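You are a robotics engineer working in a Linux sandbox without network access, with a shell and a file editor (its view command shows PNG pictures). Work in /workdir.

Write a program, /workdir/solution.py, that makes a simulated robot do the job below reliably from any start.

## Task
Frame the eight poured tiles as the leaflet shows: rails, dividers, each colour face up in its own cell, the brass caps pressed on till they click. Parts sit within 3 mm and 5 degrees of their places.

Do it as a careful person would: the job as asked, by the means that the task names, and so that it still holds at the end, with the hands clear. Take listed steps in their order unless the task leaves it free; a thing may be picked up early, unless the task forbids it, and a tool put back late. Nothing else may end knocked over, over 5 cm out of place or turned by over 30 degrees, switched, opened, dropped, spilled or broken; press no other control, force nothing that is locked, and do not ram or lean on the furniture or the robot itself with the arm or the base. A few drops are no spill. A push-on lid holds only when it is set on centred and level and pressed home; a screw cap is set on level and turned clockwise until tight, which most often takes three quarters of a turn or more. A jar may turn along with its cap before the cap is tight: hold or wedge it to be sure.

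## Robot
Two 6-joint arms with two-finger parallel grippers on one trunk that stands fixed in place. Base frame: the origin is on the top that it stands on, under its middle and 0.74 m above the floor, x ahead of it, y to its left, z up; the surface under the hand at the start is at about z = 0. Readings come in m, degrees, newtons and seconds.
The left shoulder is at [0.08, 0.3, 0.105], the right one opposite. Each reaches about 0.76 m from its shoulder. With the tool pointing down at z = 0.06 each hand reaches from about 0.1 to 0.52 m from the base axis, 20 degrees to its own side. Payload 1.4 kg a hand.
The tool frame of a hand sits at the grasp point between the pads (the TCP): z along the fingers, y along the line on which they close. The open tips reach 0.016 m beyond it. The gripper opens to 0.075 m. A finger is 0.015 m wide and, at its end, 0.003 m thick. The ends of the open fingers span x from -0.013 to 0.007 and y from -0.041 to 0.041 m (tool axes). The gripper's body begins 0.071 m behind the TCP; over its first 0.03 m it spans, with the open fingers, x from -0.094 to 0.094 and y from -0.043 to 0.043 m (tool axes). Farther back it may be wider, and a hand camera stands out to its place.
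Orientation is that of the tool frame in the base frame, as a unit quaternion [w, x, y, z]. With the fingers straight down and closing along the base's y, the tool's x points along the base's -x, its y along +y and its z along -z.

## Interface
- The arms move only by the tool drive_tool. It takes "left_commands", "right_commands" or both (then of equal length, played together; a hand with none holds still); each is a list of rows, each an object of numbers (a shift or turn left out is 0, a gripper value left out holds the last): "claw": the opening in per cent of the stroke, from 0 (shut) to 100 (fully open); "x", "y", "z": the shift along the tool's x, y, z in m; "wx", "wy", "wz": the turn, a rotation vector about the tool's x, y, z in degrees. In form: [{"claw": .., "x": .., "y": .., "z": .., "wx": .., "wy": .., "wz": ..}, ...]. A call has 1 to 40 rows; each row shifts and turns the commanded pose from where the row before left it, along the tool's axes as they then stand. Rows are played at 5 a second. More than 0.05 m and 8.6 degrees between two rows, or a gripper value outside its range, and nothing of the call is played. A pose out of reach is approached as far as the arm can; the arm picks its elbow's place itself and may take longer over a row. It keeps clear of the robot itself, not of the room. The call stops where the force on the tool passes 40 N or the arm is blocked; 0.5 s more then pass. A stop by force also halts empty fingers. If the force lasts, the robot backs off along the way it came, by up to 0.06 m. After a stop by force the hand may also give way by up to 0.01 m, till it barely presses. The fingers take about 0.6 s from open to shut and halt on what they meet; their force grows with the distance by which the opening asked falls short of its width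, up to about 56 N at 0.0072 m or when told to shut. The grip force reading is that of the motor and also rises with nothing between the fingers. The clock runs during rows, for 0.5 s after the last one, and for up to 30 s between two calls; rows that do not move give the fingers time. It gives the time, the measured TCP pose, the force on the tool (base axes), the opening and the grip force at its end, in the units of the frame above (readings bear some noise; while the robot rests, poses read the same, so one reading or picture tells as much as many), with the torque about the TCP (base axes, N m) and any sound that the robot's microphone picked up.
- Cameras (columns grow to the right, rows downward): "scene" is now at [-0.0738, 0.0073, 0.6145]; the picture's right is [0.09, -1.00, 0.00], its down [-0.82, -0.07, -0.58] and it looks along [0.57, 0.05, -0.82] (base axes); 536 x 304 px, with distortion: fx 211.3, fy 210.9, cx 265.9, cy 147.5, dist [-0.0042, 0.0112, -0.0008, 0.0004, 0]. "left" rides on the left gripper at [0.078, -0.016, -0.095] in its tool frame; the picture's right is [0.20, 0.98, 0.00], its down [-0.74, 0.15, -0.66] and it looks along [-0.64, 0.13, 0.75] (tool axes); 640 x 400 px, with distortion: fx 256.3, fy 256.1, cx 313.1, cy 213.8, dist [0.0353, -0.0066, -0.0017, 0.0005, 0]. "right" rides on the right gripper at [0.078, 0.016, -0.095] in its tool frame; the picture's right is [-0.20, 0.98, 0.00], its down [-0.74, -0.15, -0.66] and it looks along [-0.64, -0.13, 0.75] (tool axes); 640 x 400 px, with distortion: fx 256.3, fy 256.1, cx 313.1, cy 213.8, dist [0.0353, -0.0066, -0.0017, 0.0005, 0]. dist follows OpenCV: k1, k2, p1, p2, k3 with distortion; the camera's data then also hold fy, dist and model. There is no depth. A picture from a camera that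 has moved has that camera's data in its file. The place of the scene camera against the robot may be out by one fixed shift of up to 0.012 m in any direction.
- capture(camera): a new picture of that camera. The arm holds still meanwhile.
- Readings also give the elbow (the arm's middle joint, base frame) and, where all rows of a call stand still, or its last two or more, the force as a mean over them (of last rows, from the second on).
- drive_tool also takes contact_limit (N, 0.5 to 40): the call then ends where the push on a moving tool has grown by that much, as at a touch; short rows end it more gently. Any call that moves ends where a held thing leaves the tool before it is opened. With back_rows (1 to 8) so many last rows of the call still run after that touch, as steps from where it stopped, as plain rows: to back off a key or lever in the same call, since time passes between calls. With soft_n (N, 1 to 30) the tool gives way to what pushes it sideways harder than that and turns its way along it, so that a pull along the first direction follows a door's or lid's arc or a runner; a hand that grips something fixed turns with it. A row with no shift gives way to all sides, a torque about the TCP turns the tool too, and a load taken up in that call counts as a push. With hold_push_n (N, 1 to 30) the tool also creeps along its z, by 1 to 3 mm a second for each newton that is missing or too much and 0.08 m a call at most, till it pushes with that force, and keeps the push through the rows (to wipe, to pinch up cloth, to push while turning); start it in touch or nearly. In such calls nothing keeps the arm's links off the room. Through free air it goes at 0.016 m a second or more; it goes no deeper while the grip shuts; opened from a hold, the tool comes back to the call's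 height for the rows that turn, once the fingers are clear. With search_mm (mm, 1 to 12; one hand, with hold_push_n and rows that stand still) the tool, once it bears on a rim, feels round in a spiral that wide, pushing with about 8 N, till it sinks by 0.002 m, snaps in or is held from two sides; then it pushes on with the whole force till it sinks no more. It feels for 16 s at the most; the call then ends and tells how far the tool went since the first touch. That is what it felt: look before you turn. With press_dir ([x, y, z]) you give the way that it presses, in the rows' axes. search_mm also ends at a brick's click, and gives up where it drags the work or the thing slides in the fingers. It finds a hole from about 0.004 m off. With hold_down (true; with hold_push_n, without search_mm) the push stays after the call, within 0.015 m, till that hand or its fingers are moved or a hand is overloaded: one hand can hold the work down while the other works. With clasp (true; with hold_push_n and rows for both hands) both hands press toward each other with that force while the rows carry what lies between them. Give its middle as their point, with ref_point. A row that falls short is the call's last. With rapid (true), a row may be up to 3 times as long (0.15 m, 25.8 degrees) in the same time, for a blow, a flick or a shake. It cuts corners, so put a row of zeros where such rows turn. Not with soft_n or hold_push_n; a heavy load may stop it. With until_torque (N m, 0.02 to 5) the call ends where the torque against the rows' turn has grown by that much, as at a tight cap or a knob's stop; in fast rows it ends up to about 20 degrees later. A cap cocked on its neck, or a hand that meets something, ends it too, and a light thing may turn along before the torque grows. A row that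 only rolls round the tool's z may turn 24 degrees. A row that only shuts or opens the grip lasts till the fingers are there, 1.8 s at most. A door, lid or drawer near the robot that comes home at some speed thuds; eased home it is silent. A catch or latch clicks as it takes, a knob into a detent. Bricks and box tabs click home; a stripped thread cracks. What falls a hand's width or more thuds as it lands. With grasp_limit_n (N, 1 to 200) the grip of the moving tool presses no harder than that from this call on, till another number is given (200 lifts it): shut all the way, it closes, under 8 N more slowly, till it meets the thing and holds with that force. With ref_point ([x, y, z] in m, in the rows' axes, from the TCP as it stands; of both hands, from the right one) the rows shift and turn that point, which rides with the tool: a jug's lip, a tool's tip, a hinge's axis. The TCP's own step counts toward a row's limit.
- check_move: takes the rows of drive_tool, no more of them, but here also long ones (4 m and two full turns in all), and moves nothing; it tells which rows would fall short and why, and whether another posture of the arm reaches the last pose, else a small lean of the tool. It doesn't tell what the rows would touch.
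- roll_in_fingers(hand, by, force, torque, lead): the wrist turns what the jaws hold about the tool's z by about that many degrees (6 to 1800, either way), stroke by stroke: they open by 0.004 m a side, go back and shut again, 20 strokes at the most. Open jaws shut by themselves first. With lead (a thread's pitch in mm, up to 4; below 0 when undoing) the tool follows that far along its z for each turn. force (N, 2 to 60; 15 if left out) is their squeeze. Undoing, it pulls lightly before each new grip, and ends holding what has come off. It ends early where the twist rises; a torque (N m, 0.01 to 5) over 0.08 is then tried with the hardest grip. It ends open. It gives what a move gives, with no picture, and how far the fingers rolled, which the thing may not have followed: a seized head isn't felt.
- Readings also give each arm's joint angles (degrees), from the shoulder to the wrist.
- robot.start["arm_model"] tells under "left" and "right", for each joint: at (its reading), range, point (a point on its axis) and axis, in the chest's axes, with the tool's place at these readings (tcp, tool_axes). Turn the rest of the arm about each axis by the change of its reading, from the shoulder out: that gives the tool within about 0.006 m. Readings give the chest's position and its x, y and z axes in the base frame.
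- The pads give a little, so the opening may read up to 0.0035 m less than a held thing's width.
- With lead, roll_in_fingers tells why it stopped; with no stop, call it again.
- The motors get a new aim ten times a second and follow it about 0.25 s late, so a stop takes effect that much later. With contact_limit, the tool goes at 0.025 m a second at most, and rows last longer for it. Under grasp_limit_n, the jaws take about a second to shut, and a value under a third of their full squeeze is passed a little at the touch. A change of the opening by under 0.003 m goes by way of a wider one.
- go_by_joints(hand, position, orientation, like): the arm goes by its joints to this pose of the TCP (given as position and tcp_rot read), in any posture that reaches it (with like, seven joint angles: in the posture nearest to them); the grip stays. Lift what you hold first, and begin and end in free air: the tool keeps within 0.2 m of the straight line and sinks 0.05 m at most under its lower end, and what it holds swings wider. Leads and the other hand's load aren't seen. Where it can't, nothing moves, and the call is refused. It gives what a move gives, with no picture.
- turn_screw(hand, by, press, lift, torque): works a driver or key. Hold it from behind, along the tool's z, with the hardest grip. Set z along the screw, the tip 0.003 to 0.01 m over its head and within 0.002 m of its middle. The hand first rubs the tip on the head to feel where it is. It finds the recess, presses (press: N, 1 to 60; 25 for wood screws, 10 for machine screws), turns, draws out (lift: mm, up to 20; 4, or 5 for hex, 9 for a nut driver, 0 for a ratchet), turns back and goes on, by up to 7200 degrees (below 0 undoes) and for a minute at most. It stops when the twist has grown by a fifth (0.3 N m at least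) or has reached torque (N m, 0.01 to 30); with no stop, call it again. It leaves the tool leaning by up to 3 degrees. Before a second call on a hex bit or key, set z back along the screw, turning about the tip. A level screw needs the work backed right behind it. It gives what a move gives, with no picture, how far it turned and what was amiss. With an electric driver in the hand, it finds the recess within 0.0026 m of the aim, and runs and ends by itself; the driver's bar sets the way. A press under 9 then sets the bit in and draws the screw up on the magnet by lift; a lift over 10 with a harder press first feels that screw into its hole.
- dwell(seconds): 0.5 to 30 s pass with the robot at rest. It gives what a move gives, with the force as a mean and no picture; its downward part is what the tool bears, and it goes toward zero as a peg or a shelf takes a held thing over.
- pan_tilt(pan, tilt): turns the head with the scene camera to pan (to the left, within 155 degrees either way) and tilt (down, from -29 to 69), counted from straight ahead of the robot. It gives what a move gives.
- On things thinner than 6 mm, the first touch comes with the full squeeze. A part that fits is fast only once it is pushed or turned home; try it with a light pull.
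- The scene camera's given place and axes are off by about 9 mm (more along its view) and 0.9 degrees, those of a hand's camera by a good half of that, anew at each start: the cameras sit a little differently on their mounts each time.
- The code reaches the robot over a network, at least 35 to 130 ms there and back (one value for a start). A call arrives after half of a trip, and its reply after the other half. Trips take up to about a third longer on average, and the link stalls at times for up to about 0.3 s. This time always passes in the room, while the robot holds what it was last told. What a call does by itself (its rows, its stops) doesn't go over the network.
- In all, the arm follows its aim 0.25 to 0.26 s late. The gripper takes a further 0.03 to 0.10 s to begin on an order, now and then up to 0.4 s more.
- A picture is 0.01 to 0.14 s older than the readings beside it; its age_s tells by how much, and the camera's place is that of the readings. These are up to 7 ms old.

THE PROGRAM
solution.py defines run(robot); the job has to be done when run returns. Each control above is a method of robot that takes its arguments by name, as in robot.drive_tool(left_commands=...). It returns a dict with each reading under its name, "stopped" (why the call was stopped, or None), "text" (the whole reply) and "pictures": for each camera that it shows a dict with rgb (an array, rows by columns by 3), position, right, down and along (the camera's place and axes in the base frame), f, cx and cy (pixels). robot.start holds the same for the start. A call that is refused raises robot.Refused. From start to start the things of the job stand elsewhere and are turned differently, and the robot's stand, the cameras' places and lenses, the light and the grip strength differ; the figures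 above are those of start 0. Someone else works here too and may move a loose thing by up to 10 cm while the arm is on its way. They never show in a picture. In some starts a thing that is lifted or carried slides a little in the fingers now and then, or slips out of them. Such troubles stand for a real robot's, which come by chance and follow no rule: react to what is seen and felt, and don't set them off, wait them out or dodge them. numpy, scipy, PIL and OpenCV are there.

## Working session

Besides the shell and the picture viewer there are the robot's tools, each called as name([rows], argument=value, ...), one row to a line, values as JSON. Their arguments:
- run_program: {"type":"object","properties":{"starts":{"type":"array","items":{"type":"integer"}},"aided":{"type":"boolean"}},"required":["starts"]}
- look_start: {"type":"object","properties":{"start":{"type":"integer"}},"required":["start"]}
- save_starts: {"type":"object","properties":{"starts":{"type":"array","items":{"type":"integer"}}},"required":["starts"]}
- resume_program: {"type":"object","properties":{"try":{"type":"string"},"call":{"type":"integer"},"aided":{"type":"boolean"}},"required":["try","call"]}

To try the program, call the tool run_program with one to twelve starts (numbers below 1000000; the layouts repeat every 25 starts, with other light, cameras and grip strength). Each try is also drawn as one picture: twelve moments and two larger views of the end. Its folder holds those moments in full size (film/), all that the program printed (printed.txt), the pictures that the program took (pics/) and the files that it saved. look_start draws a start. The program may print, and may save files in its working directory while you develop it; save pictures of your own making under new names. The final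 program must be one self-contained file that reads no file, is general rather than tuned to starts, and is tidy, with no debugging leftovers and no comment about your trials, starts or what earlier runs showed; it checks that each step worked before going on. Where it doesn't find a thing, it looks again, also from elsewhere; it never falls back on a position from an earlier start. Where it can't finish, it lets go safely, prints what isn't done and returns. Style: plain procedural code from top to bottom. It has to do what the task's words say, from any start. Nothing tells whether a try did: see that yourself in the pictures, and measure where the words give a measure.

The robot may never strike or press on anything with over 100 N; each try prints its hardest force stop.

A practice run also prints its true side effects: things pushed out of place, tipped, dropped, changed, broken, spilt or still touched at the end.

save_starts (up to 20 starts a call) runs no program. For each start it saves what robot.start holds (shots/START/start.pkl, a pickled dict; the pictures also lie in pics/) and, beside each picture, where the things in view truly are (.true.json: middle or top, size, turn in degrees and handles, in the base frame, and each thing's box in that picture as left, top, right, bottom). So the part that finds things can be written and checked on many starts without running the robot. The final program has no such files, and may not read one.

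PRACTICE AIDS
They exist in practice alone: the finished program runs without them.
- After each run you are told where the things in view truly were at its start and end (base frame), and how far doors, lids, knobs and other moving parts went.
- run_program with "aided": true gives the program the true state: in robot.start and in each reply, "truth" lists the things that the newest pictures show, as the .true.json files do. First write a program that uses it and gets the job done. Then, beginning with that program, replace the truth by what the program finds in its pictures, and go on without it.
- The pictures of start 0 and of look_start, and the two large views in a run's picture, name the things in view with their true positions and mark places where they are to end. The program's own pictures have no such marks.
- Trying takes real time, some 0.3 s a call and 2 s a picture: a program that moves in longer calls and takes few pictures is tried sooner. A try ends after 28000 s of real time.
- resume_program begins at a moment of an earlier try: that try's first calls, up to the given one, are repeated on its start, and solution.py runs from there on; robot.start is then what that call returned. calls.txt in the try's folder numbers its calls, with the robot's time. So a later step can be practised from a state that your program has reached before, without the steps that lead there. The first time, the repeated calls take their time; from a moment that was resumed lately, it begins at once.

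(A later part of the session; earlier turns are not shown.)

run_program(starts=[225,226,228,230,231,233,234,235,237,239,240,242])

```text
start 225: the program ran to its end; ended at 815 s after 646 calls; force stops 0; side effects: none; picture: runs/035_start225/film.png
truly, at the start (base frame, m): long frame rail middle [0.497, 0.035, 0.006], turned -89.0 degrees; short frame rail middle [0.295, -0.173, 0.006], turned -3.0 degrees; long frame rail middle [0.17, 0.032, 0.006], turned 75.0 degrees; short frame rail middle [0.285, -0.236, 0.006], turned 9.0 degrees; long divider middle [0.343, -0.285, 0.005], turned 0.0 degrees; short divider middle [0.411, -0.212, 0.005], turned -99.0 degrees; short divider middle [0.577, -0.308, 0.005], turned 64.0 degrees; short divider middle [0.442, -0.348, 0.005], turned -9.0 degrees; teal poured tile middle [0.199, 0.361, 0.01], turned 114.0 degrees; gold poured tile middle [0.272, 0.451, 0.01], turned 80.0 degrees; cream poured tile middle [0.499, 0.243, 0.01], turned 92.0 degrees; green poured tile middle [0.251, 0.245, 0.01], turned -167.0 degrees; blue poured tile middle [0.581, 0.399, 0.01], turned -179.0 degrees; purple poured tile middle [0.464, 0.356, 0.01], turned 129.0 degrees; pink poured tile middle [0.175, 0.246, 0.01], turned -6.0 degrees; red poured tile middle [0.358, 0.282, 0.01], turned -170.0 degrees
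truly, at the end (base frame, m): long frame rail middle [0.433, 0.025, 0.019], turned -90.0 degrees; short frame rail middle [0.364, 0.158, 0.019], turned 0.0 degrees; long frame rail middle [0.294, 0.024, 0.019], turned 90.0 degrees; short frame rail middle [0.364, -0.109, 0.019], turned 0.0 degrees; long divider middle [0.363, 0.024, 0.018], turned 90.0 degrees; short divider middle [0.363, 0.088, 0.018], turned -180.0 degrees; short divider middle [0.363, -0.04, 0.018], turned -180.0 degrees; short divider middle [0.363, 0.025, 0.018], turned 0.0 degrees; teal poured tile middle [0.395, 0.119, 0.023], turned 90.0 degrees; gold poured tile middle [0.396, 0.057, 0.023], turned 90.0 degrees; cream poured tile middle [0.395, -0.007, 0.023], turned 91.0 degrees; green poured tile middle [0.395, -0.071, 0.023], turned -180.0 degrees; blue poured tile middle [0.331, 0.12, 0.023], turned 90.0 degrees; purple poured tile middle [0.331, 0.057, 0.023], turned -180.0 degrees; pink poured tile middle [0.33, -0.007, 0.023], turned -90.0 degrees; red poured tile middle [0.332, -0.072, 0.023], turned -90.0 degrees
Trying again: the long rail is not where it was

start 226: the program ran to its end; ended at 865 s after 643 calls; force stops 0; side effects: none; picture: runs/035_start226/film.png
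truly, at the start (base frame, m): long frame rail middle [0.515, -0.053, 0.006], turned -90.0 degrees; short frame rail middle [0.272, -0.262, 0.006], turned -6.0 degrees; long frame rail middle [0.144, -0.134, 0.006], turned -95.0 degrees; short frame rail middle [0.309, -0.325, 0.006], turned 9.0 degrees; long divider middle [0.389, -0.417, 0.005], turned -3.0 degrees; short divider middle [0.437, -0.326, 0.005], turned -67.0 degrees; short divider middle [0.566, -0.508, 0.005], turned 55.0 degrees; short divider middle [0.578, -0.275, 0.005], turned 13.0 degrees; teal poured tile middle [0.275, 0.215, 0.01], turned 104.0 degrees; gold poured tile middle [0.593, 0.256, 0.01], turned 109.0 degrees; cream poured tile middle [0.404, 0.241, 0.01], turned 173.0 degrees; green poured tile middle [0.054, 0.163, 0.01], turned -64.0 degrees; blue poured tile middle [0.357, 0.161, 0.01], turned -34.0 degrees; purple poured tile middle [0.114, 0.083, 0.01], turned 90.0 degrees; pink poured tile middle [0.219, -0.042, 0.01], turned 94.0 degrees; red poured tile middle [0.347, 0.335, 0.01], turned -160.0 degrees
truly, at the end (base frame, m): long frame rail middle [0.294, -0.075, 0.019], turned -90.0 degrees; short frame rail middle [0.364, -0.209, 0.019], turned 0.0 degrees; long frame rail middle [0.433, -0.075, 0.019], turned -90.0 degrees; short frame rail middle [0.363, 0.058, 0.019], turned 0.0 degrees; long divider middle [0.364, -0.076, 0.018], turned 90.0 degrees; short divider middle [0.364, -0.012, 0.018], turned 0.0 degrees; short divider middle [0.364, -0.076, 0.018], turned 180.0 degrees; short divider middle [0.364, -0.14, 0.018], turned 0.0 degrees; teal poured tile middle [0.395, 0.02, 0.023], turned 180.0 degrees; gold poured tile middle [0.395, -0.045, 0.023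], turned -180.0 degrees; cream poured tile middle [0.396, -0.108, 0.023], turned -90.0 degrees; green poured tile middle [0.397, -0.172, 0.023], turned 180.0 degrees; blue poured tile middle [0.331, 0.02, 0.023], turned 0.0 degrees; purple poured tile middle [0.331, -0.044, 0.023], turned 180.0 degrees; pink poured tile middle [0.33, -0.109, 0.023], turned -180.0 degrees; red poured tile middle [0.332, -0.172, 0.023], turned 90.0 degrees

start 228: the program ran to its end; ended at 1528 s after 935 calls; force stops 0; side effects: none; picture: runs/035_start228/film.png
truly, at the start (base frame, m): long frame rail middle [0.504, 0.055, 0.006], turned -89.0 degrees; short frame rail middle [0.212, -0.173, 0.006], turned -15.0 degrees; long frame rail middle [0.225, 0.026, 0.006], turned -83.0 degrees; short frame rail middle [0.26, -0.242, 0.006], turned 1.0 degrees; long divider middle [0.343, -0.285, 0.005], turned 0.0 degrees; short divider middle [0.661, -0.278, 0.005], turned -175.0 degrees; short divider middle [0.442, -0.204, 0.005], turned -33.0 degrees; short divider middle [0.592, -0.175, 0.005], turned 179.0 degrees; teal poured tile middle [0.469, 0.386, 0.01], turned 56.0 degrees; gold poured tile middle [0.145, 0.247, 0.01], turned -175.0 degrees; cream poured tile middle [0.61, 0.364, 0.01], turned 157.0 degrees; green poured tile middle [0.229, 0.217, 0.01], turned -74.0 degrees; blue poured tile middle [0.405, 0.249, 0.01], turned -108.0 degrees; purple poured tile middle [0.484, 0.263, 0.01], turned -109.0 degrees; pink poured tile middle [0.326, 0.347, 0.01], turned -93.0 degrees; red poured tile middle [0.343, 0.475, 0.01], turned -42.0 degrees
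truly, at the end (base frame, m): long frame rail middle [0.294, 0.026, 0.019], turned -90.0 degrees; short frame rail middle [0.363, 0.159, 0.019], turned 0.0 degrees; long frame rail middle [0.433, 0.025, 0.019], turned -90.0 degrees; short frame rail middle [0.364, -0.108, 0.019], turned 0.0 degrees; long divider middle [0.364, 0.027, 0.018], turned 90.0 degrees; short divider middle [0.364, 0.027, 0.018], turned 180.0 degrees; short divider middle [0.364, 0.091, 0.018], turned 0.0 degrees; short divider middle [0.364, -0.037, 0.018], turned -180.0 degrees; teal poured tile middle [0.397, 0.123, 0.023], turned 0.0 degrees; gold poured tile middle [0.396, 0.059, 0.023], turned 90.0 degrees; cream poured tile middle [0.395, -0.006, 0.023], turned -180.0 degrees; green poured tile middle [0.397, -0.068, 0.023], turned 91.0 degrees; blue poured tile middle [0.333, 0.123, 0.023], turned -90.0 degrees; purple poured tile middle [0.331, 0.058, 0.023], turned 0.0 degrees; pink poured tile middle [0.332, -0.005, 0.023], turned 0.0 degrees; red poured tile middle [0.33, -0.069, 0.023], turned -90.0 degrees
Trying again: the short rail is not where it was
Trying again: there is no way to take the cap
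Trying again: there is no way to take the cap
Trying again: the fingers missed the cap
Trying again: the long divider has shifted
Trying again: the left arm can't reach that far
Trying again: the left arm can't reach that far

start 230: the program ran to its end; ended at 1263 s after 934 calls; force stops 0; side effects: none; picture: runs/035_start230/film.png
truly, at the start (base frame, m): long frame rail middle [0.507, -0.095, 0.006], turned -90.0 degrees; short frame rail middle [0.283, -0.272, 0.006], turned -13.0 degrees; long frame rail middle [0.165, -0.082, 0.006], turned -113.0 degrees; short frame rail middle [0.298, -0.329, 0.006], turned 0.0 degrees; long divider middle [0.174, -0.43, 0.005], turned 14.0 degrees; short divider middle [0.375, -0.432, 0.005], turned 174.0 degrees; short divider middle [0.439, -0.316, 0.005], turned -56.0 degrees; short divider middle [0.621, -0.382, 0.005], turned 84.0 degrees; teal poured tile middle [0.372, 0.211, 0.01], turned 27.0 degrees; gold poured tile middle [0.334, 0.126, 0.01], turned 109.0 degrees; cream poured tile middle [0.639, 0.264, 0.01], turned -170.0 degrees; green poured tile middle [0.374, 0.336, 0.01], turned 104.0 degrees; blue poured tile middle [0.278, 0.318, 0.01], turned 94.0 degrees; purple poured tile middle [0.463, 0.119, 0.01], turned -87.0 degrees; pink poured tile middle [0.195, 0.143, 0.01], turned -93.0 degrees; red poured tile middle [0.221, 0.226, 0.01], turned 133.0 degrees
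truly, at the end (base frame, m): long frame rail middle [0.433, -0.075, 0.019], turned -90.0 degrees; short frame rail middle [0.364, -0.208, 0.019], turned 0.0 degrees; long frame rail middle [0.294, -0.075, 0.019], turned -90.0 degrees; short frame rail middle [0.364, 0.058, 0.019], turned 0.0 degrees; long divider middle [0.363, -0.075, 0.018], turned 90.0 degrees; short divider middle [0.364, -0.139, 0.018], turned -180.0 degrees; short divider middle [0.363, -0.01, 0.018], turned 0.0 degrees; short divider middle [0.364, -0.074, 0.018], turned 179.0 degrees; teal poured tile middle [0.396, 0.02, 0.023], turned -1.0 degrees; gold poured tile middle [0.396, -0.043, 0.023], turned -180.0 degrees; cream poured tile middle [0.396, -0.107, 0.023], turned 180.0 degrees; green poured tile middle [0.394, -0.171, 0.023], turned 0.0 degrees; blue poured tile middle [0.331, 0.021, 0.023], turned -179.0 degrees; purple poured tile middle [0.331, -0.042, 0.023], turned 0.0 degrees; pink poured tile middle [0.33, -0.107, 0.023], turned 0.0 degrees; red poured tile middle [0.331, -0.171, 0.023], turned -1.0 degrees
Trying again: the right arm can't reach that far
Trying again: the right arm stopped: stopped in row 18 (right hand): the held thing left the tool; the commanded pose is now the measured one
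Trying again: the short divider does not sit right
Trying again: the short divider does not sit right
Trying again: the long divider has shifted
Trying again: the cream is not seen in the fingers

start 231: the program ran to its end; ended at 763 s after 594 calls; force stops 0; side effects: none; picture: runs/035_start231/film.png
truly, at the start (base frame, m): long frame rail middle [0.505, 0.047, 0.006], turned -90.0 degrees; short frame rail middle [0.284, -0.172, 0.006], turned -176.0 degrees; long frame rail middle [0.174, 0.034, 0.006], turned 109.0 degrees; short frame rail middle [0.292, -0.242, 0.006], turned 2.0 degrees; long divider middle [0.343, -0.285, 0.005], turned 0.0 degrees; short divider middle [0.253, -0.351, 0.005], turned 160.0 degrees; short divider middle [0.45, -0.205, 0.005], turned -77.0 degrees; short divider middle [0.615, -0.259, 0.005], turned -36.0 degrees; gold poured tile middle [0.435, 0.322, 0.01], turned 84.0 degrees; cream poured tile middle [0.515, 0.452, 0.01], turned 4.0 degrees; green poured tile middle [0.174, 0.245, 0.01], turned -152.0 degrees; blue poured tile middle [0.229, 0.333, 0.01], turned -80.0 degrees; purple poured tile middle [0.439, 0.237, 0.01], turned -73.0 degrees; pink poured tile middle [0.433, 0.434, 0.01], turned 68.0 degrees; red poured tile middle [0.349, 0.263, 0.01], turned -178.0 degrees; corner cap middle [0.518, -0.271, 0.007], turned 80.0 degrees
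truly, at the end (base frame, m): long frame rail middle [0.294, 0.025, 0.019], turned -90.0 degrees; short frame rail middle [0.364, 0.158, 0.019], turned -180.0 degrees; long frame rail middle [0.433, 0.026, 0.019], turned 90.0 degrees; short frame rail middle [0.364, -0.108, 0.019], turned 0.0 degrees; long divider middle [0.363, 0.024, 0.018], turned 91.0 degrees; short divider middle [0.363, 0.025, 0.018], turned -179.0 degrees; short divider middle [0.362, 0.089, 0.018], turned 0.0 degrees; short divider middle [0.364, -0.039, 0.018], turned 1.0 degrees; teal poured tile middle [0.393, 0.121, 0.023], turned -179.0 degrees; gold poured tile middle [0.394, 0.057, 0.023], turned -180.0 degrees; cream poured tile middle [0.397, -0.006, 0.023], turned 1.0 degrees; green poured tile middle [0.397, -0.071, 0.023], turned 180.0 degrees; blue poured tile middle [0.33, 0.122, 0.023], turned 0.0 degrees; purple poured tile middle [0.33, 0.057, 0.023], turned 0.0 degrees; pink poured tile middle [0.33, -0.007, 0.023], turned 90.0 degrees; red poured tile middle [0.333, -0.071, 0.023], turned -180.0 degrees
Trying again: the cap is not where it was

start 233: the program ran to its end; ended at 797 s after 616 calls; force stops 0; side effects: none; picture: runs/035_start233/film.png
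truly, at the start (base frame, m): long frame rail middle [0.51, 0.025, 0.006], turned -90.0 degrees; short frame rail middle [0.116, 0.108, 0.006], turned -88.0 degrees; long frame rail middle [0.214, -0.012, 0.006], turned -89.0 degrees; short frame rail middle [0.284, -0.24, 0.006], turned 9.0 degrees; long divider middle [0.369, -0.326, 0.005], turned -6.0 degrees; short divider middle [0.655, -0.222, 0.005], turned 148.0 degrees; short divider middle [0.113, -0.143, 0.005], turned 160.0 degrees; short divider middle [0.672, -0.338, 0.005], turned -161.0 degrees; teal poured tile middle [0.43, 0.386, 0.01], turned 70.0 degrees; gold poured tile middle [0.607, 0.368, 0.01], turned -6.0 degrees; cream poured tile middle [0.389, 0.24, 0.01], turned -12.0 degrees; green poured tile middle [0.231, 0.181, 0.01], turned -104.0 degrees; blue poured tile middle [0.291, 0.409, 0.01], turned 157.0 degrees; purple poured tile middle [0.488, 0.254, 0.01], turned -76.0 degrees; pink poured tile middle [0.04, 0.143, 0.01], turned 115.0 degrees; red poured tile middle [0.273, 0.263, 0.01], turned -120.0 degrees
truly, at the end (base frame, m): long frame rail middle [0.294, 0.024, 0.019], turned -90.0 degrees; short frame rail middle [0.364, 0.158, 0.019], turned 0.0 degrees; long frame rail middle [0.433, 0.024, 0.019], turned -90.0 degrees; short frame rail middle [0.363, -0.109, 0.019], turned 0.0 degrees; long divider middle [0.364, 0.025, 0.018], turned 91.0 degrees; short divider middle [0.365, -0.039, 0.018], turned 179.0 degrees; short divider middle [0.363, 0.089, 0.018], turned 0.0 degrees; short divider middle [0.364, 0.026, 0.018], turned 178.0 degrees; teal poured tile middle [0.396, 0.12, 0.023], turned 90.0 degrees; gold poured tile middle [0.397, 0.057, 0.023], turned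 0.0 degrees; cream poured tile middle [0.396, -0.007, 0.023], turned 90.0 degrees; green poured tile middle [0.397, -0.073, 0.023], turned -90.0 degrees; blue poured tile middle [0.331, 0.121, 0.023], turned -180.0 degrees; purple poured tile middle [0.331, 0.059, 0.023], turned 0.0 degrees; pink poured tile middle [0.332, -0.007, 0.023], turned -90.0 degrees; red poured tile middle [0.333, -0.072, 0.023], turned 179.0 degrees
Trying again: the red does not sit right

start 234: the program ran to its end; ended at 771 s after 572 calls; force stops 0; side effects: none; picture: runs/035_start234/film.png
truly, at the start (base frame, m): long frame rail middle [0.509, 0.01, 0.006], turned -92.0 degrees; short frame rail middle [0.287, -0.158, 0.006], turned -10.0 degrees; long frame rail middle [0.236, 0.035, 0.006], turned -83.0 degrees; short frame rail middle [0.296, -0.22, 0.006], turned 5.0 degrees; long divider middle [0.358, -0.276, 0.005], turned 6.0 degrees; short divider middle [0.564, -0.313, 0.005], turned -175.0 degrees; short divider middle [0.376, -0.324, 0.005], turned -173.0 degrees; short divider middle [0.602, -0.224, 0.005], turned -123.0 degrees; teal poured tile middle [0.439, 0.309, 0.01], turned -3.0 degrees; gold poured tile middle [0.118, -0.032, 0.01], turned 141.0 degrees; cream poured tile middle [0.463, 0.223, 0.01], turned 4.0 degrees; green poured tile middle [0.352, 0.314, 0.01], turned 108.0 degrees; blue poured tile middle [0.155, 0.213, 0.01], turned -87.0 degrees; purple poured tile middle [0.475, 0.451, 0.01], turned -104.0 degrees; pink poured tile middle [0.264, 0.239, 0.01], turned -102.0 degrees; red poured tile middle [0.541, 0.341, 0.01], turned -163.0 degrees
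truly, at the end (base frame, m): long frame rail middle [0.293, 0.024, 0.019], turned -90.0 degrees; short frame rail middle [0.363, 0.157, 0.019], turned 0.0 degrees; long frame rail middle [0.432, 0.024, 0.019], turned -90.0 degrees; short frame rail middle [0.364, -0.109, 0.019], turned 0.0 degrees; long divider middle [0.362, 0.024, 0.018], turned 90.0 degrees; short divider middle [0.362, 0.088, 0.018], turned 180.0 degrees; short divider middle [0.363, 0.024, 0.018], turned -180.0 degrees; short divider middle [0.362, -0.04, 0.018], turned -179.0 degrees; teal poured tile middle [0.396, 0.12, 0.023], turned 90.0 degrees; gold poured tile middle [0.394, 0.055, 0.023], turned -90.0 degrees; cream poured tile middle [0.395, -0.008, 0.023], turned 91.0 degrees; green poured tile middle [0.396, -0.073, 0.023], turned 91.0 degrees; blue poured tile middle [0.329, 0.121, 0.023], turned 180.0 degrees; purple poured tile middle [0.33, 0.057, 0.023], turned -90.0 degrees; pink poured tile middle [0.331, -0.008, 0.023], turned 0.0 degrees; red poured tile middle [0.33, -0.073, 0.023], turned -89.0 degrees
Trying again: the right arm stopped: stopped in row 1 (right hand): the held thing left the tool; the commanded pose is now the measured one
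Trying again: the blue is not under the fingers

start 235: the program ran to its end; ended at 1045 s after 806 calls; force stops 0; side effects: none; picture: runs/035_start235/film.png
truly, at the start (base frame, m): long frame rail middle [0.501, -0.066, 0.006], turned -90.0 degrees; short frame rail middle [0.133, -0.174, 0.006], turned -70.0 degrees; long frame rail middle [0.237, -0.121, 0.006], turned -92.0 degrees; short frame rail middle [0.273, -0.31, 0.006], turned 171.0 degrees; long divider middle [0.239, -0.408, 0.005], turned 20.0 degrees; short divider middle [0.402, -0.323, 0.005], turned -90.0 degrees; short divider middle [0.519, -0.283, 0.005], turned -164.0 degrees; short divider middle [0.592, -0.421, 0.005], turned -65.0 degrees; teal poured tile middle [0.317, 0.341, 0.01], turned 47.0 degrees; gold poured tile middle [0.445, 0.301, 0.01], turned -171.0 degrees; cream poured tile middle [0.584, 0.283, 0.01], turned 101.0 degrees; green poured tile middle [0.166, -0.012, 0.01], turned 118.0 degrees; blue poured tile middle [0.381, 0.181, 0.01], turned -171.0 degrees; purple poured tile middle [0.276, 0.148, 0.01], turned 109.0 degrees; pink poured tile middle [0.071, 0.097, 0.01], turned 36.0 degrees; red poured tile middle [0.219, 0.274, 0.01], turned -12.0 degrees
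truly, at the end (base frame, m): long frame rail middle [0.293, -0.076, 0.019], turned -90.0 degrees; short frame rail middle [0.362, 0.058, 0.019], turned 0.0 degrees; long frame rail middle [0.432, -0.076, 0.019], turned -90.0 degrees; short frame rail middle [0.363, -0.209, 0.019], turned -180.0 degrees; long divider middle [0.364, -0.076, 0.018], turned 90.0 degrees; short divider middle [0.364, -0.012, 0.018], turned 0.0 degrees; short divider middle [0.364, -0.14, 0.018], turned 180.0 degrees; short divider middle [0.364, -0.076, 0.018], turned 1.0 degrees; teal poured tile middle [0.396, 0.02, 0.023], turned 90.0 degrees; gold poured tile middle [0.395, -0.043, 0.023], turned -90.0 degrees; cream poured tile middle [0.396, -0.107, 0.023], turned 90.0 degrees; green poured tile middle [0.396, -0.171, 0.023], turned 0.0 degrees; blue poured tile middle [0.333, 0.021, 0.023], turned -180.0 degrees; purple poured tile middle [0.33, -0.045, 0.023], turned -179.0 degrees; pink poured tile middle [0.329, -0.108, 0.023], turned 180.0 degrees; red poured tile middle [0.33, -0.172, 0.023], turned -180.0 degrees
Trying again: the long rail slipped out
Trying again: the short rail does not go in
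Trying again: the red does not sit right

start 237: the program ran to its end; ended at 894 s after 696 calls; force stops 0; side effects: none; picture: runs/035_start237/film.png
truly, at the start (base frame, m): long frame rail middle [0.512, 0.019, 0.006], turned -91.0 degrees; short frame rail middle [0.664, -0.242, 0.006], turned -76.0 degrees; long frame rail middle [0.241, 0.048, 0.006], turned -96.0 degrees; short frame rail middle [0.194, -0.203, 0.006], turned -77.0 degrees; long divider middle [0.389, -0.351, 0.005], turned 4.0 degrees; short divider middle [0.341, -0.248, 0.005], turned 68.0 degrees; short divider middle [0.467, -0.216, 0.005], turned -92.0 degrees; short divider middle [0.413, -0.228, 0.005], turned -93.0 degrees; teal poured tile middle [0.068, 0.098, 0.01], turned -7.0 degrees; gold poured tile middle [0.162, 0.296, 0.01], turned -140.0 degrees; cream poured tile middle [0.417, 0.379, 0.01], turned 115.0 degrees; green poured tile middle [0.284, 0.269, 0.01], turned -34.0 degrees; blue poured tile middle [0.154, -0.016, 0.01], turned -60.0 degrees; purple poured tile middle [0.519, 0.363, 0.01], turned -29.0 degrees; pink poured tile middle [0.246, 0.397, 0.01], turned 9.0 degrees; red poured tile middle [0.407, 0.247, 0.01], turned -139.0 degrees
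truly, at the end (base frame, m): long frame rail middle [0.294, 0.025, 0.019], turned -90.0 degrees; short frame rail middle [0.363, -0.108, 0.019], turned 0.0 degrees; long frame rail middle [0.433, 0.025, 0.019], turned -90.0 degrees; short frame rail middle [0.364, 0.158, 0.019], turned 0.0 degrees; long divider middle [0.363, 0.026, 0.018], turned 90.0 degrees; short divider middle [0.363, 0.026, 0.018], turned 0.0 degrees; short divider middle [0.363, -0.037, 0.018], turned 0.0 degrees; short divider middle [0.363, 0.09, 0.018], turned 180.0 degrees; teal poured tile middle [0.396, 0.121, 0.023], turned -1.0 degrees; gold poured tile middle [0.395, 0.058, 0.023], turned 90.0 degrees; cream poured tile middle [0.397, -0.005, 0.023], turned -180.0 degrees; green poured tile middle [0.394, -0.071, 0.023], turned -90.0 degrees; blue poured tile middle [0.331, 0.122, 0.023], turned -90.0 degrees; purple poured tile middle [0.331, 0.058, 0.023], turned 0.0 degrees; pink poured tile middle [0.332, -0.006, 0.023], turned 90.0 degrees; red poured tile middle [0.331, -0.069, 0.023], turned -180.0 degrees
Trying again: the right arm stopped: stopped in row 1 (right hand): the held thing left the tool; the commanded pose is now the measured one
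Trying again: the right arm stopped: stopped in row 1 (right hand): the held thing left the tool; the commanded pose is now the measured one
Trying again: the left arm can't reach that far

start 239: the program ran to its end; ended at 906 s after 645 calls; force stops 0; side effects: none; picture: runs/035_start239/film.png
truly, at the start (base frame, m): long frame rail middle [0.514, -0.001, 0.006], turned -88.0 degrees; short frame rail middle [0.3, -0.279, 0.006], turned -9.0 degrees; long frame rail middle [0.235, -0.089, 0.006], turned -86.0 degrees; short frame rail middle [0.244, -0.339, 0.006], turned 1.0 degrees; long divider middle [0.351, -0.426, 0.005], turned 14.0 degrees; short divider middle [0.415, -0.312, 0.005], turned -90.0 degrees; short divider middle [0.527, -0.294, 0.005], turned -92.0 degrees; short divider middle [0.63, -0.353, 0.005], turned 150.0 degrees; teal poured tile middle [0.346, 0.268, 0.01], turned 174.0 degrees; gold poured tile middle [0.238, 0.119, 0.01], turned -33.0 degrees; cream poured tile middle [0.562, 0.294, 0.01], turned 37.0 degrees; green poured tile middle [0.327, 0.179, 0.01], turned -29.0 degrees; blue poured tile middle [0.413, 0.168, 0.01], turned -145.0 degrees; purple poured tile middle [0.389, 0.361, 0.01], turned 90.0 degrees; pink poured tile middle [0.128, -0.009, 0.01], turned 105.0 degrees; red poured tile middle [0.123, 0.15, 0.01], turned -124.0 degrees
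truly, at the end (base frame, m): long frame rail middle [0.294, -0.075, 0.019], turned -90.0 degrees; short frame rail middle [0.364, 0.058, 0.019], turned 0.0 degrees; long frame rail middle [0.433, -0.075, 0.019], turned -90.0 degrees; short frame rail middle [0.364, -0.208, 0.019], turned 0.0 degrees; long divider middle [0.363, -0.075, 0.018], turned 91.0 degrees; short divider middle [0.362, -0.011, 0.018], turned 1.0 degrees; short divider middle [0.364, -0.139, 0.018], turned 0.0 degrees; short divider middle [0.363, -0.075, 0.018], turned -179.0 degrees; teal poured tile middle [0.396, 0.021, 0.023], turned -90.0 degrees; gold poured tile middle [0.396, -0.042, 0.023], turned 91.0 degrees; cream poured tile middle [0.396, -0.106, 0.023], turned 90.0 degrees; green poured tile middle [0.396, -0.171, 0.023], turned 1.0 degrees; blue poured tile middle [0.33, 0.021, 0.023], turned -90.0 degrees; purple poured tile middle [0.331, -0.043, 0.023], turned 90.0 degrees; pink poured tile middle [0.331, -0.107, 0.023], turned -90.0 degrees; red poured tile middle [0.332, -0.172, 0.023], turned 180.0 degrees

start 240: the program ran to its end; ended at 317 s after 230 calls; force stops 0; side effects: frame short is still touched; picture: runs/035_start240/film.png
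truly, at the start (base frame, m): long frame rail middle [0.498, -0.181, 0.006], turned -89.0 degrees; short frame rail middle [0.39, -0.535, 0.006], turned 7.0 degrees; long frame rail middle [0.208, -0.102, 0.006], turned -85.0 degrees; short frame rail middle [0.205, -0.365, 0.006], turned 7.0 degrees; long divider middle [0.293, -0.459, 0.005], turned 12.0 degrees; short divider middle [0.381, -0.382, 0.005], turned 172.0 degrees; short divider middle [0.472, -0.43, 0.005], turned -84.0 degrees; short divider middle [0.51, -0.433, 0.005], turned -88.0 degrees; teal poured tile middle [0.398, 0.079, 0.01], turned 28.0 degrees; gold poured tile middle [0.089, 0.061, 0.01], turned -144.0 degrees; cream poured tile middle [0.394, 0.184, 0.01], turned -25.0 degrees; green poured tile middle [0.295, 0.076, 0.01], turned -153.0 degrees; blue poured tile middle [0.615, 0.184, 0.01], turned 123.0 degrees; purple poured tile middle [0.485, 0.02, 0.01], turned -99.0 degrees; pink poured tile middle [0.31, 0.22, 0.01], turned 11.0 degrees; red poured tile middle [0.49, 0.15, 0.01], turned -78.0 degrees
truly, at the end (base frame, m): long frame rail middle [0.294, -0.175, 0.019], turned -90.0 degrees; short frame rail middle [0.39, -0.535, 0.006], turned 7.0 degrees; long frame rail middle [0.433, -0.176, 0.019], turned -90.0 degrees; short frame rail middle [0.254, -0.346, 0.063], turned 7.0 degrees; long divider middle [0.293, -0.459, 0.005], turned 12.0 degrees; short divider middle [0.381, -0.382, 0.005], turned 172.0 degrees; short divider middle [0.472, -0.43, 0.005], turned -84.0 degrees; short divider middle [0.51, -0.433, 0.005], turned -88.0 degrees; teal poured tile middle [0.398, 0.079, 0.01], turned 28.0 degrees; gold poured tile middle [0.089, 0.061, 0.01], turned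 -144.0 degrees; cream poured tile middle [0.394, 0.184, 0.01], turned -25.0 degrees; green poured tile middle [0.295, 0.076, 0.01], turned -153.0 degrees; blue poured tile middle [0.615, 0.184, 0.01], turned 123.0 degrees; purple poured tile middle [0.485, 0.02, 0.01], turned -99.0 degrees; pink poured tile middle [0.31, 0.22, 0.01], turned 11.0 degrees; red poured tile middle [0.49, 0.15, 0.01], turned -78.0 degrees
Trying again: the short rail does not go in
Trying again: the right arm did not get to its place
Trying again: the right arm did not get to its place
Trying again: the right arm did not get to its place
Trying again: the right arm did not get to its place
Trying again: the right arm did not get to its place
Trying again: the right arm did not get to its place
Trying again: the right arm did not get to its place
Stopped: the right arm did not get to its place. Not in place: short rail, short rail, cap, cap, cap, cap, long divider, short divider, short divider, short divider, teal, gold, cream, green, blue, purple, pink, red
The hands may not be clear: the right arm did not get to its place

start 242: the program ran to its end; ended at 1102 s after 828 calls; force stops 0; side effects: none; picture: runs/035_start242/film.png
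truly, at the start (base frame, m): long frame rail middle [0.514, 0.007, 0.006], turned -89.0 degrees; short frame rail middle [0.282, -0.195, 0.006], turned 8.0 degrees; long frame rail middle [0.224, 0.005, 0.006], turned -96.0 degrees; short frame rail middle [0.129, -0.142, 0.006], turned 82.0 degrees; long divider middle [0.347, -0.326, 0.005], turned 6.0 degrees; short divider middle [0.644, -0.208, 0.005], turned 53.0 degrees; short divider middle [0.458, -0.212, 0.005], turned -94.0 degrees; short divider middle [0.57, -0.238, 0.005], turned 94.0 degrees; teal poured tile middle [0.334, 0.316, 0.01], turned 104.0 degrees; gold poured tile middle [0.38, 0.213, 0.01], turned -92.0 degrees; cream poured tile middle [0.157, 0.217, 0.01], turned 144.0 degrees; green poured tile middle [0.523, 0.379, 0.01], turned -13.0 degrees; blue poured tile middle [0.35, 0.403, 0.01], turned 40.0 degrees; purple poured tile middle [0.26, 0.238, 0.01], turned 176.0 degrees; red poured tile middle [0.423, 0.287, 0.01], turned -68.0 degrees; corner cap middle [0.522, -0.327, 0.007], turned 132.0 degrees
truly, at the end (base frame, m): long frame rail middle [0.293, 0.025, 0.019], turned -90.0 degrees; short frame rail middle [0.362, -0.109, 0.019], turned 0.0 degrees; long frame rail middle [0.433, 0.025, 0.019], turned -90.0 degrees; short frame rail middle [0.363, 0.158, 0.019], turned -180.0 degrees; long divider middle [0.364, 0.024, 0.018], turned -89.0 degrees; short divider middle [0.364, -0.04, 0.018], turned 1.0 degrees; short divider middle [0.362, 0.088, 0.018], turned -180.0 degrees; short divider middle [0.364, 0.025, 0.018], turned -179.0 degrees; teal poured tile middle [0.395, 0.121, 0.023], turned -180.0 degrees; gold poured tile middle [0.395, 0.056, 0.023], turned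 1.0 degrees; cream poured tile middle [0.396, -0.006, 0.023], turned 1.0 degrees; green poured tile middle [0.396, -0.071, 0.023], turned -90.0 degrees; blue poured tile middle [0.33, 0.121, 0.023], turned 90.0 degrees; purple poured tile middle [0.331, 0.056, 0.023], turned -90.0 degrees; pink poured tile middle [0.33, -0.009, 0.023], turned -90.0 degrees; red poured tile middle [0.332, -0.072, 0.023], turned 0.0 degrees
Trying again: the short rail is not under the fingers
Trying again: the short rail does not go in
Trying again: the left arm can't reach that far
```

```bash
cd /workdir; ls; wc -l src/*.py solution.py; ls runs | tail -20; ls runs/035_start240 | head; cat runs/035_start240/printed.txt; du -sh /workdir
```

```text
__pycache__
a.txt
b.txt
build.py
cal1.py
cal2.py
cal3.py
cal4.py
cal5.py
cal6.py
cal7.py
crop.py
dev
exam_show.py
exam_show2.py
exam_test.py
flip_test.py
judge.py
lay.py
lg.sh
mont.py
pics
plan_test.py
runs
shots
show.py
solution.py
src
start0
t.py
t2.py
t3.py
t4.py
t5.py
t6.py
   200 src/p1_math.py
   315 src/p2_shapes.py
   319 src/p3_filter.py
   271 src/p4_find.py
   247 src/p5_move.py
   221 src/p6_survey.py
   236 src/p7_plan.py
   338 src/p8_skills.py
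   119 src/p9_run.py
  2266 solution.py
  4532 total
033_start163
033_start188
034_start163
034_start204
034_start207
034_start211
034_start213
034_start216
035_start225
035_start226
035_start228
035_start230
035_start231
035_start233
035_start234
035_start235
035_start237
035_start239
035_start240
035_start242
calls.txt
film
film.png
pics
printed.txt
solution.py
Trying again: the short rail does not go in
Trying again: the right arm did not get to its place
Trying again: the right arm did not get to its place
Trying again: the right arm did not get to its place
Trying again: the right arm did not get to its place
Trying again: the right arm did not get to its place
Trying again: the right arm did not get to its place
Trying again: the right arm did not get to its place
Stopped: the right arm did not get to its place. Not in place: short rail, short rail, cap, cap, cap, cap, long divider, short divider, short divider, short divider, teal, gold, cream, green, blue, purple, pink, red
The hands may not be clear: the right arm did not get to its place
3.5G	/workdir
```

```bash
cd /workdir; cat src/p5_move.py
```

```text
# ---------------------------------------------------------------- clearance

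TALL = 0.2
PEGS = np.array([(x, y, 14) for x in (69, -69) for y in (133, -133)]) * MM
# Where the fingers pinch a thing, in the tool's frame.
TIPS = np.array([[0, 0, 0.011]])
# Balls (x, y, z, radius) in the tool's frame; a finger's y counts from its pad outward.
FINGER_BALLS = np.array([(6, 2, 15, 1), (-4, 2, 15, 1), (5, 3, 4, 2), (-4, 3, 4, 2), (-13, 3, 4, 2),
                         (4, 4, -9, 3), (-9, 4, -9, 3), (-22, 4, -9, 3), (0, 8, -27, 7), (-18, 8, -27, 7),
                         (-36, 8, -27, 7), (-10, 15, -54, 18), (-70, 25, -62, 22)]) * MM
BODY_BALLS = np.array([(-43, 0, -100, 45), (-43, 0, -140, 35), (30, 0, -92, 22), (80, 12, -95, 21),
                       (80, -12, -95, 21)]) * MM
# The balls by which the robot keeps a hand clear of itself.
GUARD_BALLS = np.array([(-35, 0, -82, 65), (82, 19, -126, 11), (82, -19, -126, 11), (-1, 0, -35, 23), (-51, 0, -58, 30)]) * MM


def hand_balls(opening):
    return np.vstack([(FINGER_BALLS + (0, opening / 2, 0, 0)) * (1, side, 1, 1) for side in (-1, 1)] + [BODY_BALLS])


def thing_balls(kind, frame):
    """Small balls that fill a thing's lower rim, in the frame that its pose is given in."""
    half = HALF[kind] - 3 * MM
    points = [(x, y, -half[2]) for x in np.linspace(-half[0], half[0], int(half[0] / 0.008) + 2) for y in (-half[1], half[1])]
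    return np.c_[apply(frame, np.array(points)), np.full(len(points), 3 * MM)]


def obstacles(but=None):
    pegs = [{"kind": "peg", "pose": world["board"]["pose"] @ pose(place)} for place in PEGS]
    return standing(but) + pegs + racks()


def tall_distance(points):
    """Distance to the rack and to whatever stands where the table is not bare. The leaflet behind the nest leans back."""
    behind = np.clip(points[..., 0] - world["nest"]["pose"][0, 3] - 0.1, 0, 0.5 * np.abs(points[..., 2]))
    return np.minimum(np.maximum(room_at(points - behind[..., None] * X), points[..., 2] - TALL), distance_to(racks(), points))


def foot_of(hand):
    return apply(step(world[hand]["errors"][10:16]), world[hand]["points"][:1])[0] * (1, 1, 0)


def rod_distance(points, start, end):
    span = (end - start)[..., None, :]
    offsets = points - start[..., None, :]
    share = np.clip((offsets * span).sum(-1, keepdims=True) / (span * span).sum(-1, keepdims=True), 0, 1)
    return np.linalg.norm(offsets - share * span, axis=-1)


def body_distance(arm, joints, balls):
    """Least distance from balls on the tool to the robot's upper arm, its two feet and its post."""
    tool, links, _ = chain(arm, joints)
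    points = apply(tool, balls[:, :3])
    feet = [world[hand]["points"][0] * (1, 1, 0) + (0.007, 0, 0.046) for hand in HANDS]
    rods = [(foot - 0.073 * Y, foot + 0.073 * Y, 0.04) for foot in feet]
    rods += [(-0.005 * X, -0.005 * X + 0.6 * Z, 0.05), (links[..., 1, :], links[..., 2, :], 0.05)]
    return (np.min([rod_distance(points, start, end) - radius for start, end, radius in rods], 0) - balls[:, 3]).min(-1)


def clearances(hand, joints, balls, things):
    """For each posture, the least distance to the table, to these things, and to tall things and the robot."""
    tool, links, _ = true_chain(world[hand], joints)
    points, radii = apply(tool, balls[:, :3]), balls[:, 3]
    low, near = points[..., 2] - radii < 0.07, np.ones(points.shape[:-1])
    near[low] = distance_to(things, points[low])
    forearm = np.concatenate([np.linspace(links[..., 2, :], links[..., 3, :], 6, axis=-2), links[..., 4:, :]], -2)
    post = (foot_of("left") + foot_of("right")) / 2 - X * 0.06
    around = np.min([(tall_distance(points) - radii).min(-1), tall_distance(forearm).min(-1) - 0.04,
                     rod_distance(forearm, post, post + 0.6 * Z).min(-1) - 0.08,
                     body_distance(world[hand], joints, np.vstack([GUARD_BALLS, balls[balls[:, 3] < 4 * MM]]))], 0)
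    return np.minimum((points[..., 2] - radii).min(-1), forearm[..., 2].min(-1) - 0.035), (near - radii).min(-1), around


# ---------------------------------------------------------------- moving

PARK = np.radians([-145, 15, 50, 80, 90, 0])
STROKE = 0.075


def order(control, **arguments):
    """Works one of the robot's controls and notes the readings."""
    reply = getattr(world["robot"], control)(**arguments)
    world["clicks"] += "snap" in str(reply.get("heard"))
    if "left_position" in reply:
        world["reply"] = reply
        for hand in HANDS:
            axes = Rotation.from_quat(np.roll(reply[hand + "_tcp_rot"], -1)).as_matrix()
            guess = np.radians(reply[hand + "_joint angles"])[JOINTS]
            world[hand]["joints"] = solve(world[hand], pose(reply[hand + "_position"], axes), guess, chain)[0]
            if reply["stopped"]:
                world[hand]["aim"] = world[hand]["joints"]
    return reply


def tool_pose(hand):
    return true_chain(world[hand], world[hand]["joints"])[0]


def opening_of(hand):
    return world["reply"][hand + "_opening"]


def held_by(hand):
    return next((thing for thing in world["things"] if thing["state"] == hand), None)


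def pose_of(thing):
    return tool_pose(thing["state"]) @ thing["pose"] if thing["state"] in HANDS else thing["pose"]


def rows_along(hand, path, pace):
    """Rows that take the tool along a path of joint angles; at pace 1 they are about as long as allowed."""
    arm = world[hand]
    path = np.vstack([arm["aim"], path])
    dense = np.concatenate(np.linspace(path[:-1], path[1:], 30, axis=1))
    frames = chain(arm, dense)[0]
    lengths = np.linalg.norm((gap(frames[:-1], frames[1:]) / spread(45, 7.7)).reshape(-1, 2, 3), axis=2).max(1)
    counts = np.r_[0, np.cumsum(lengths / pace + 1e-9)]
    marks = np.linspace(0, counts[-1], int(counts[-1]) + 2)
    frames = chain(arm, np.transpose([np.interp(marks, counts, column) for column in dense.T]))[0]
    steps = gap(np.eye(4), inverse(frames[:-1]) @ frames[1:]) / (1, 1, 1, DEG, DEG, DEG)
    return [dict(zip(("x", "y", "z", "wx", "wy", "wz"), row.tolist())) for row in steps]


def play(hand, rows, **options):
    """Plays rows. Tells whether they ended at a touch; any other stop is a failure."""
    for first in range(0, len(rows), 40):
        reply = order("drive_tool", **{hand + "_commands": rows[first:first + 40]}, **options)
        if reply["stopped"]:
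            if "contact_limit" not in options:
                raise Failed(f"the {hand} arm stopped: {reply['stopped']}")
            return True
    return False


def follow(hand, path, pace, **options):
    """Moves along a path of joint angles. The arm ends a little off at random, so its aim follows only in part."""
    arm = world[hand]
    far = np.abs(path[-1] - arm["aim"]).max() > 10 * DEG
    touched = play(hand, rows_along(hand, path, pace), **options)
    goal = true_chain(arm, path[-1])[0]
    short = any("out of reach" in key for key in world["reply"]) and not is_near(tool_pose(hand), goal, 4, 2)
    arm["awkward"] += [goal] * (short and not touched)
    arm["aim"] = arm["joints"] if touched or far or short else path[-1] + 0.4 * (arm["joints"] - path[-1])
    return touched


def set_claw(hand, opening, force=200):
    play(hand, [{"claw": float(np.clip(100 * opening / STROKE, 0, 100))}, {}], grasp_limit_n=force)


def trace(hand, frames, pace, **options):
    """Takes the tool through true poses that lie close together."""
    joints, room = solve(world[hand], frames, world[hand]["joints"])
    if room.min() < -0.5 * DEG:
        world[hand]["awkward"].append(frames[-1])
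        raise Failed(f"the {hand} arm can't reach that far")
    return follow(hand, joints, pace, **options)


def glide(hand, goal, pace=0.3, **options):
    """Takes the tool straight to a true pose."""
    start = tool_pose(hand)
    return trace(hand, moved(start, gap(start, goal) * np.linspace(0.25, 1, 4)[:, None]), pace, **options)


def outward(hand, places):
    way = (places - foot_of(hand)) * (1, 1, 0)
    return way / np.linalg.norm(way, axis=-1, keepdims=True)


def above(hand, frame, lift):
    """Joint angles for the tool this far over a pose, with the fingers leaning outward if the arm needs that."""
    leans = np.cross(outward(hand, frame[:3, 3]), Z) * np.arange(0, 30, 2)[:, None] * DEG
    joints, room = solve(world[hand], moved(frame, np.c_[np.tile(Z * lift, (len(leans), 1)), leans]))
    if room.max() < -0.5 * DEG:
        raise Failed(f"the {hand} arm can't get over that place")
    return joints[np.argmax(np.minimum(room, 2 * DEG))]


def rise(hand, lift, pace=0.4):
    start = tool_pose(hand)
    follow(hand, [above(hand, start, lift * share) for share in (0.25, 0.5, 1)], pace)


def route(hand, goal):
    """A short path of joint angles to a goal that keeps the arm and its load clear of everything."""
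    start, load, things = world[hand]["joints"], held_by(hand), obstacles()
    balls = hand_balls(opening_of(hand))[np.r_[0, 4:13, 13, 17:31]]
    balls = np.vstack([balls, thing_balls(load["kind"], load["pose"])]) if load else balls
    shares = np.linspace(0, 1, 13)[1:, None]
    limits = world[hand]["range"] + (2 * DEG, -2 * DEG)
    limits[2, 0] = PARK[2]

    def margin(joints):
        table, near, around = clearances(hand, joints, balls, things)
        return np.minimum(np.minimum(table - 0.01, near), around)

    ends = margin(np.array([start, goal]))
    far = np.abs(goal - start).max()
    best = (-np.inf, None)
    for count, scatter in ((1, 0), (24, 4), (40, 10), (60, 20), (90, 35), (120, 35), (120, 50)):
        vias = np.linspace(start, goal, 4)[1:3] + scatter * DEG * (
            world["random"].normal(size=(count, 2, 6)) * (0.7, 0.6, 0.6, 0.6, 0.1, 0.7 * min(far, 1))
            - world["random"].random((count, 1, 1)) * (0, 1.5, -0.3, 0, 0, 0))
        corners = np.concatenate([np.tile(start, (count, 1, 1)), np.clip(vias, *limits.T), np.tile(goal, (count, 1, 1))], 1)
        paths = (corners[:, :-1, None] + shares * np.diff(corners, axis=1)[:, :, None]).reshape(count, -1, 6)
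        needed = np.minimum(ends[0] - 2 * MM + 0.03 * np.abs(paths - start).max(-1),
                            ends[1] - 2 * MM + 0.03 * np.abs(paths - goal).max(-1))
        lack = np.minimum(margin(paths) - np.minimum(needed, 0.018), 0).min(1)
        scores = 1000 * lack - np.linalg.norm(np.diff(corners, axis=1) * (1, 2, 1, 0.5, 0.5, 0.3), axis=2).sum(1)
        best = max(best, (scores.max(), corners[scores.argmax(), 1:]), key=lambda entry: entry[0])
        if lack[scores.argmax()] > -0.2 * MM:
            return best[1]
    if lack.max() < -8 * MM:
        raise Failed(f"no clear way for the {hand} arm")
    return best[1]


def is_parked(hand):
    return np.abs(world[hand]["joints"] - PARK).max() < 20 * DEG


def park(hands):
    for hand in hands:
        if not is_parked(hand):
            follow(hand, route(hand, PARK), 1)


def travel(hand, goal):
    """Takes an arm to these joint angles, after the other arm has made room."""
    park([other for other in HANDS if other != hand])
    for _ in range(3):
        follow(hand, route(hand, goal), 0.7 if held_by(hand) else 1)
        if is_near(tool_pose(hand), true_chain(world[hand], goal)[0], 12, 4):
            return
    raise Failed(f"the {hand} arm did not get to its place")


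def look(camera):
    view = make_view(camera, order("capture", camera=camera)["pictures"][camera])
    if camera != "scene":
        world[camera]["joints"] = view["joints"]
    view["matched"] = world["nest"]["state"] != "lost" and study(view)
    return view
```

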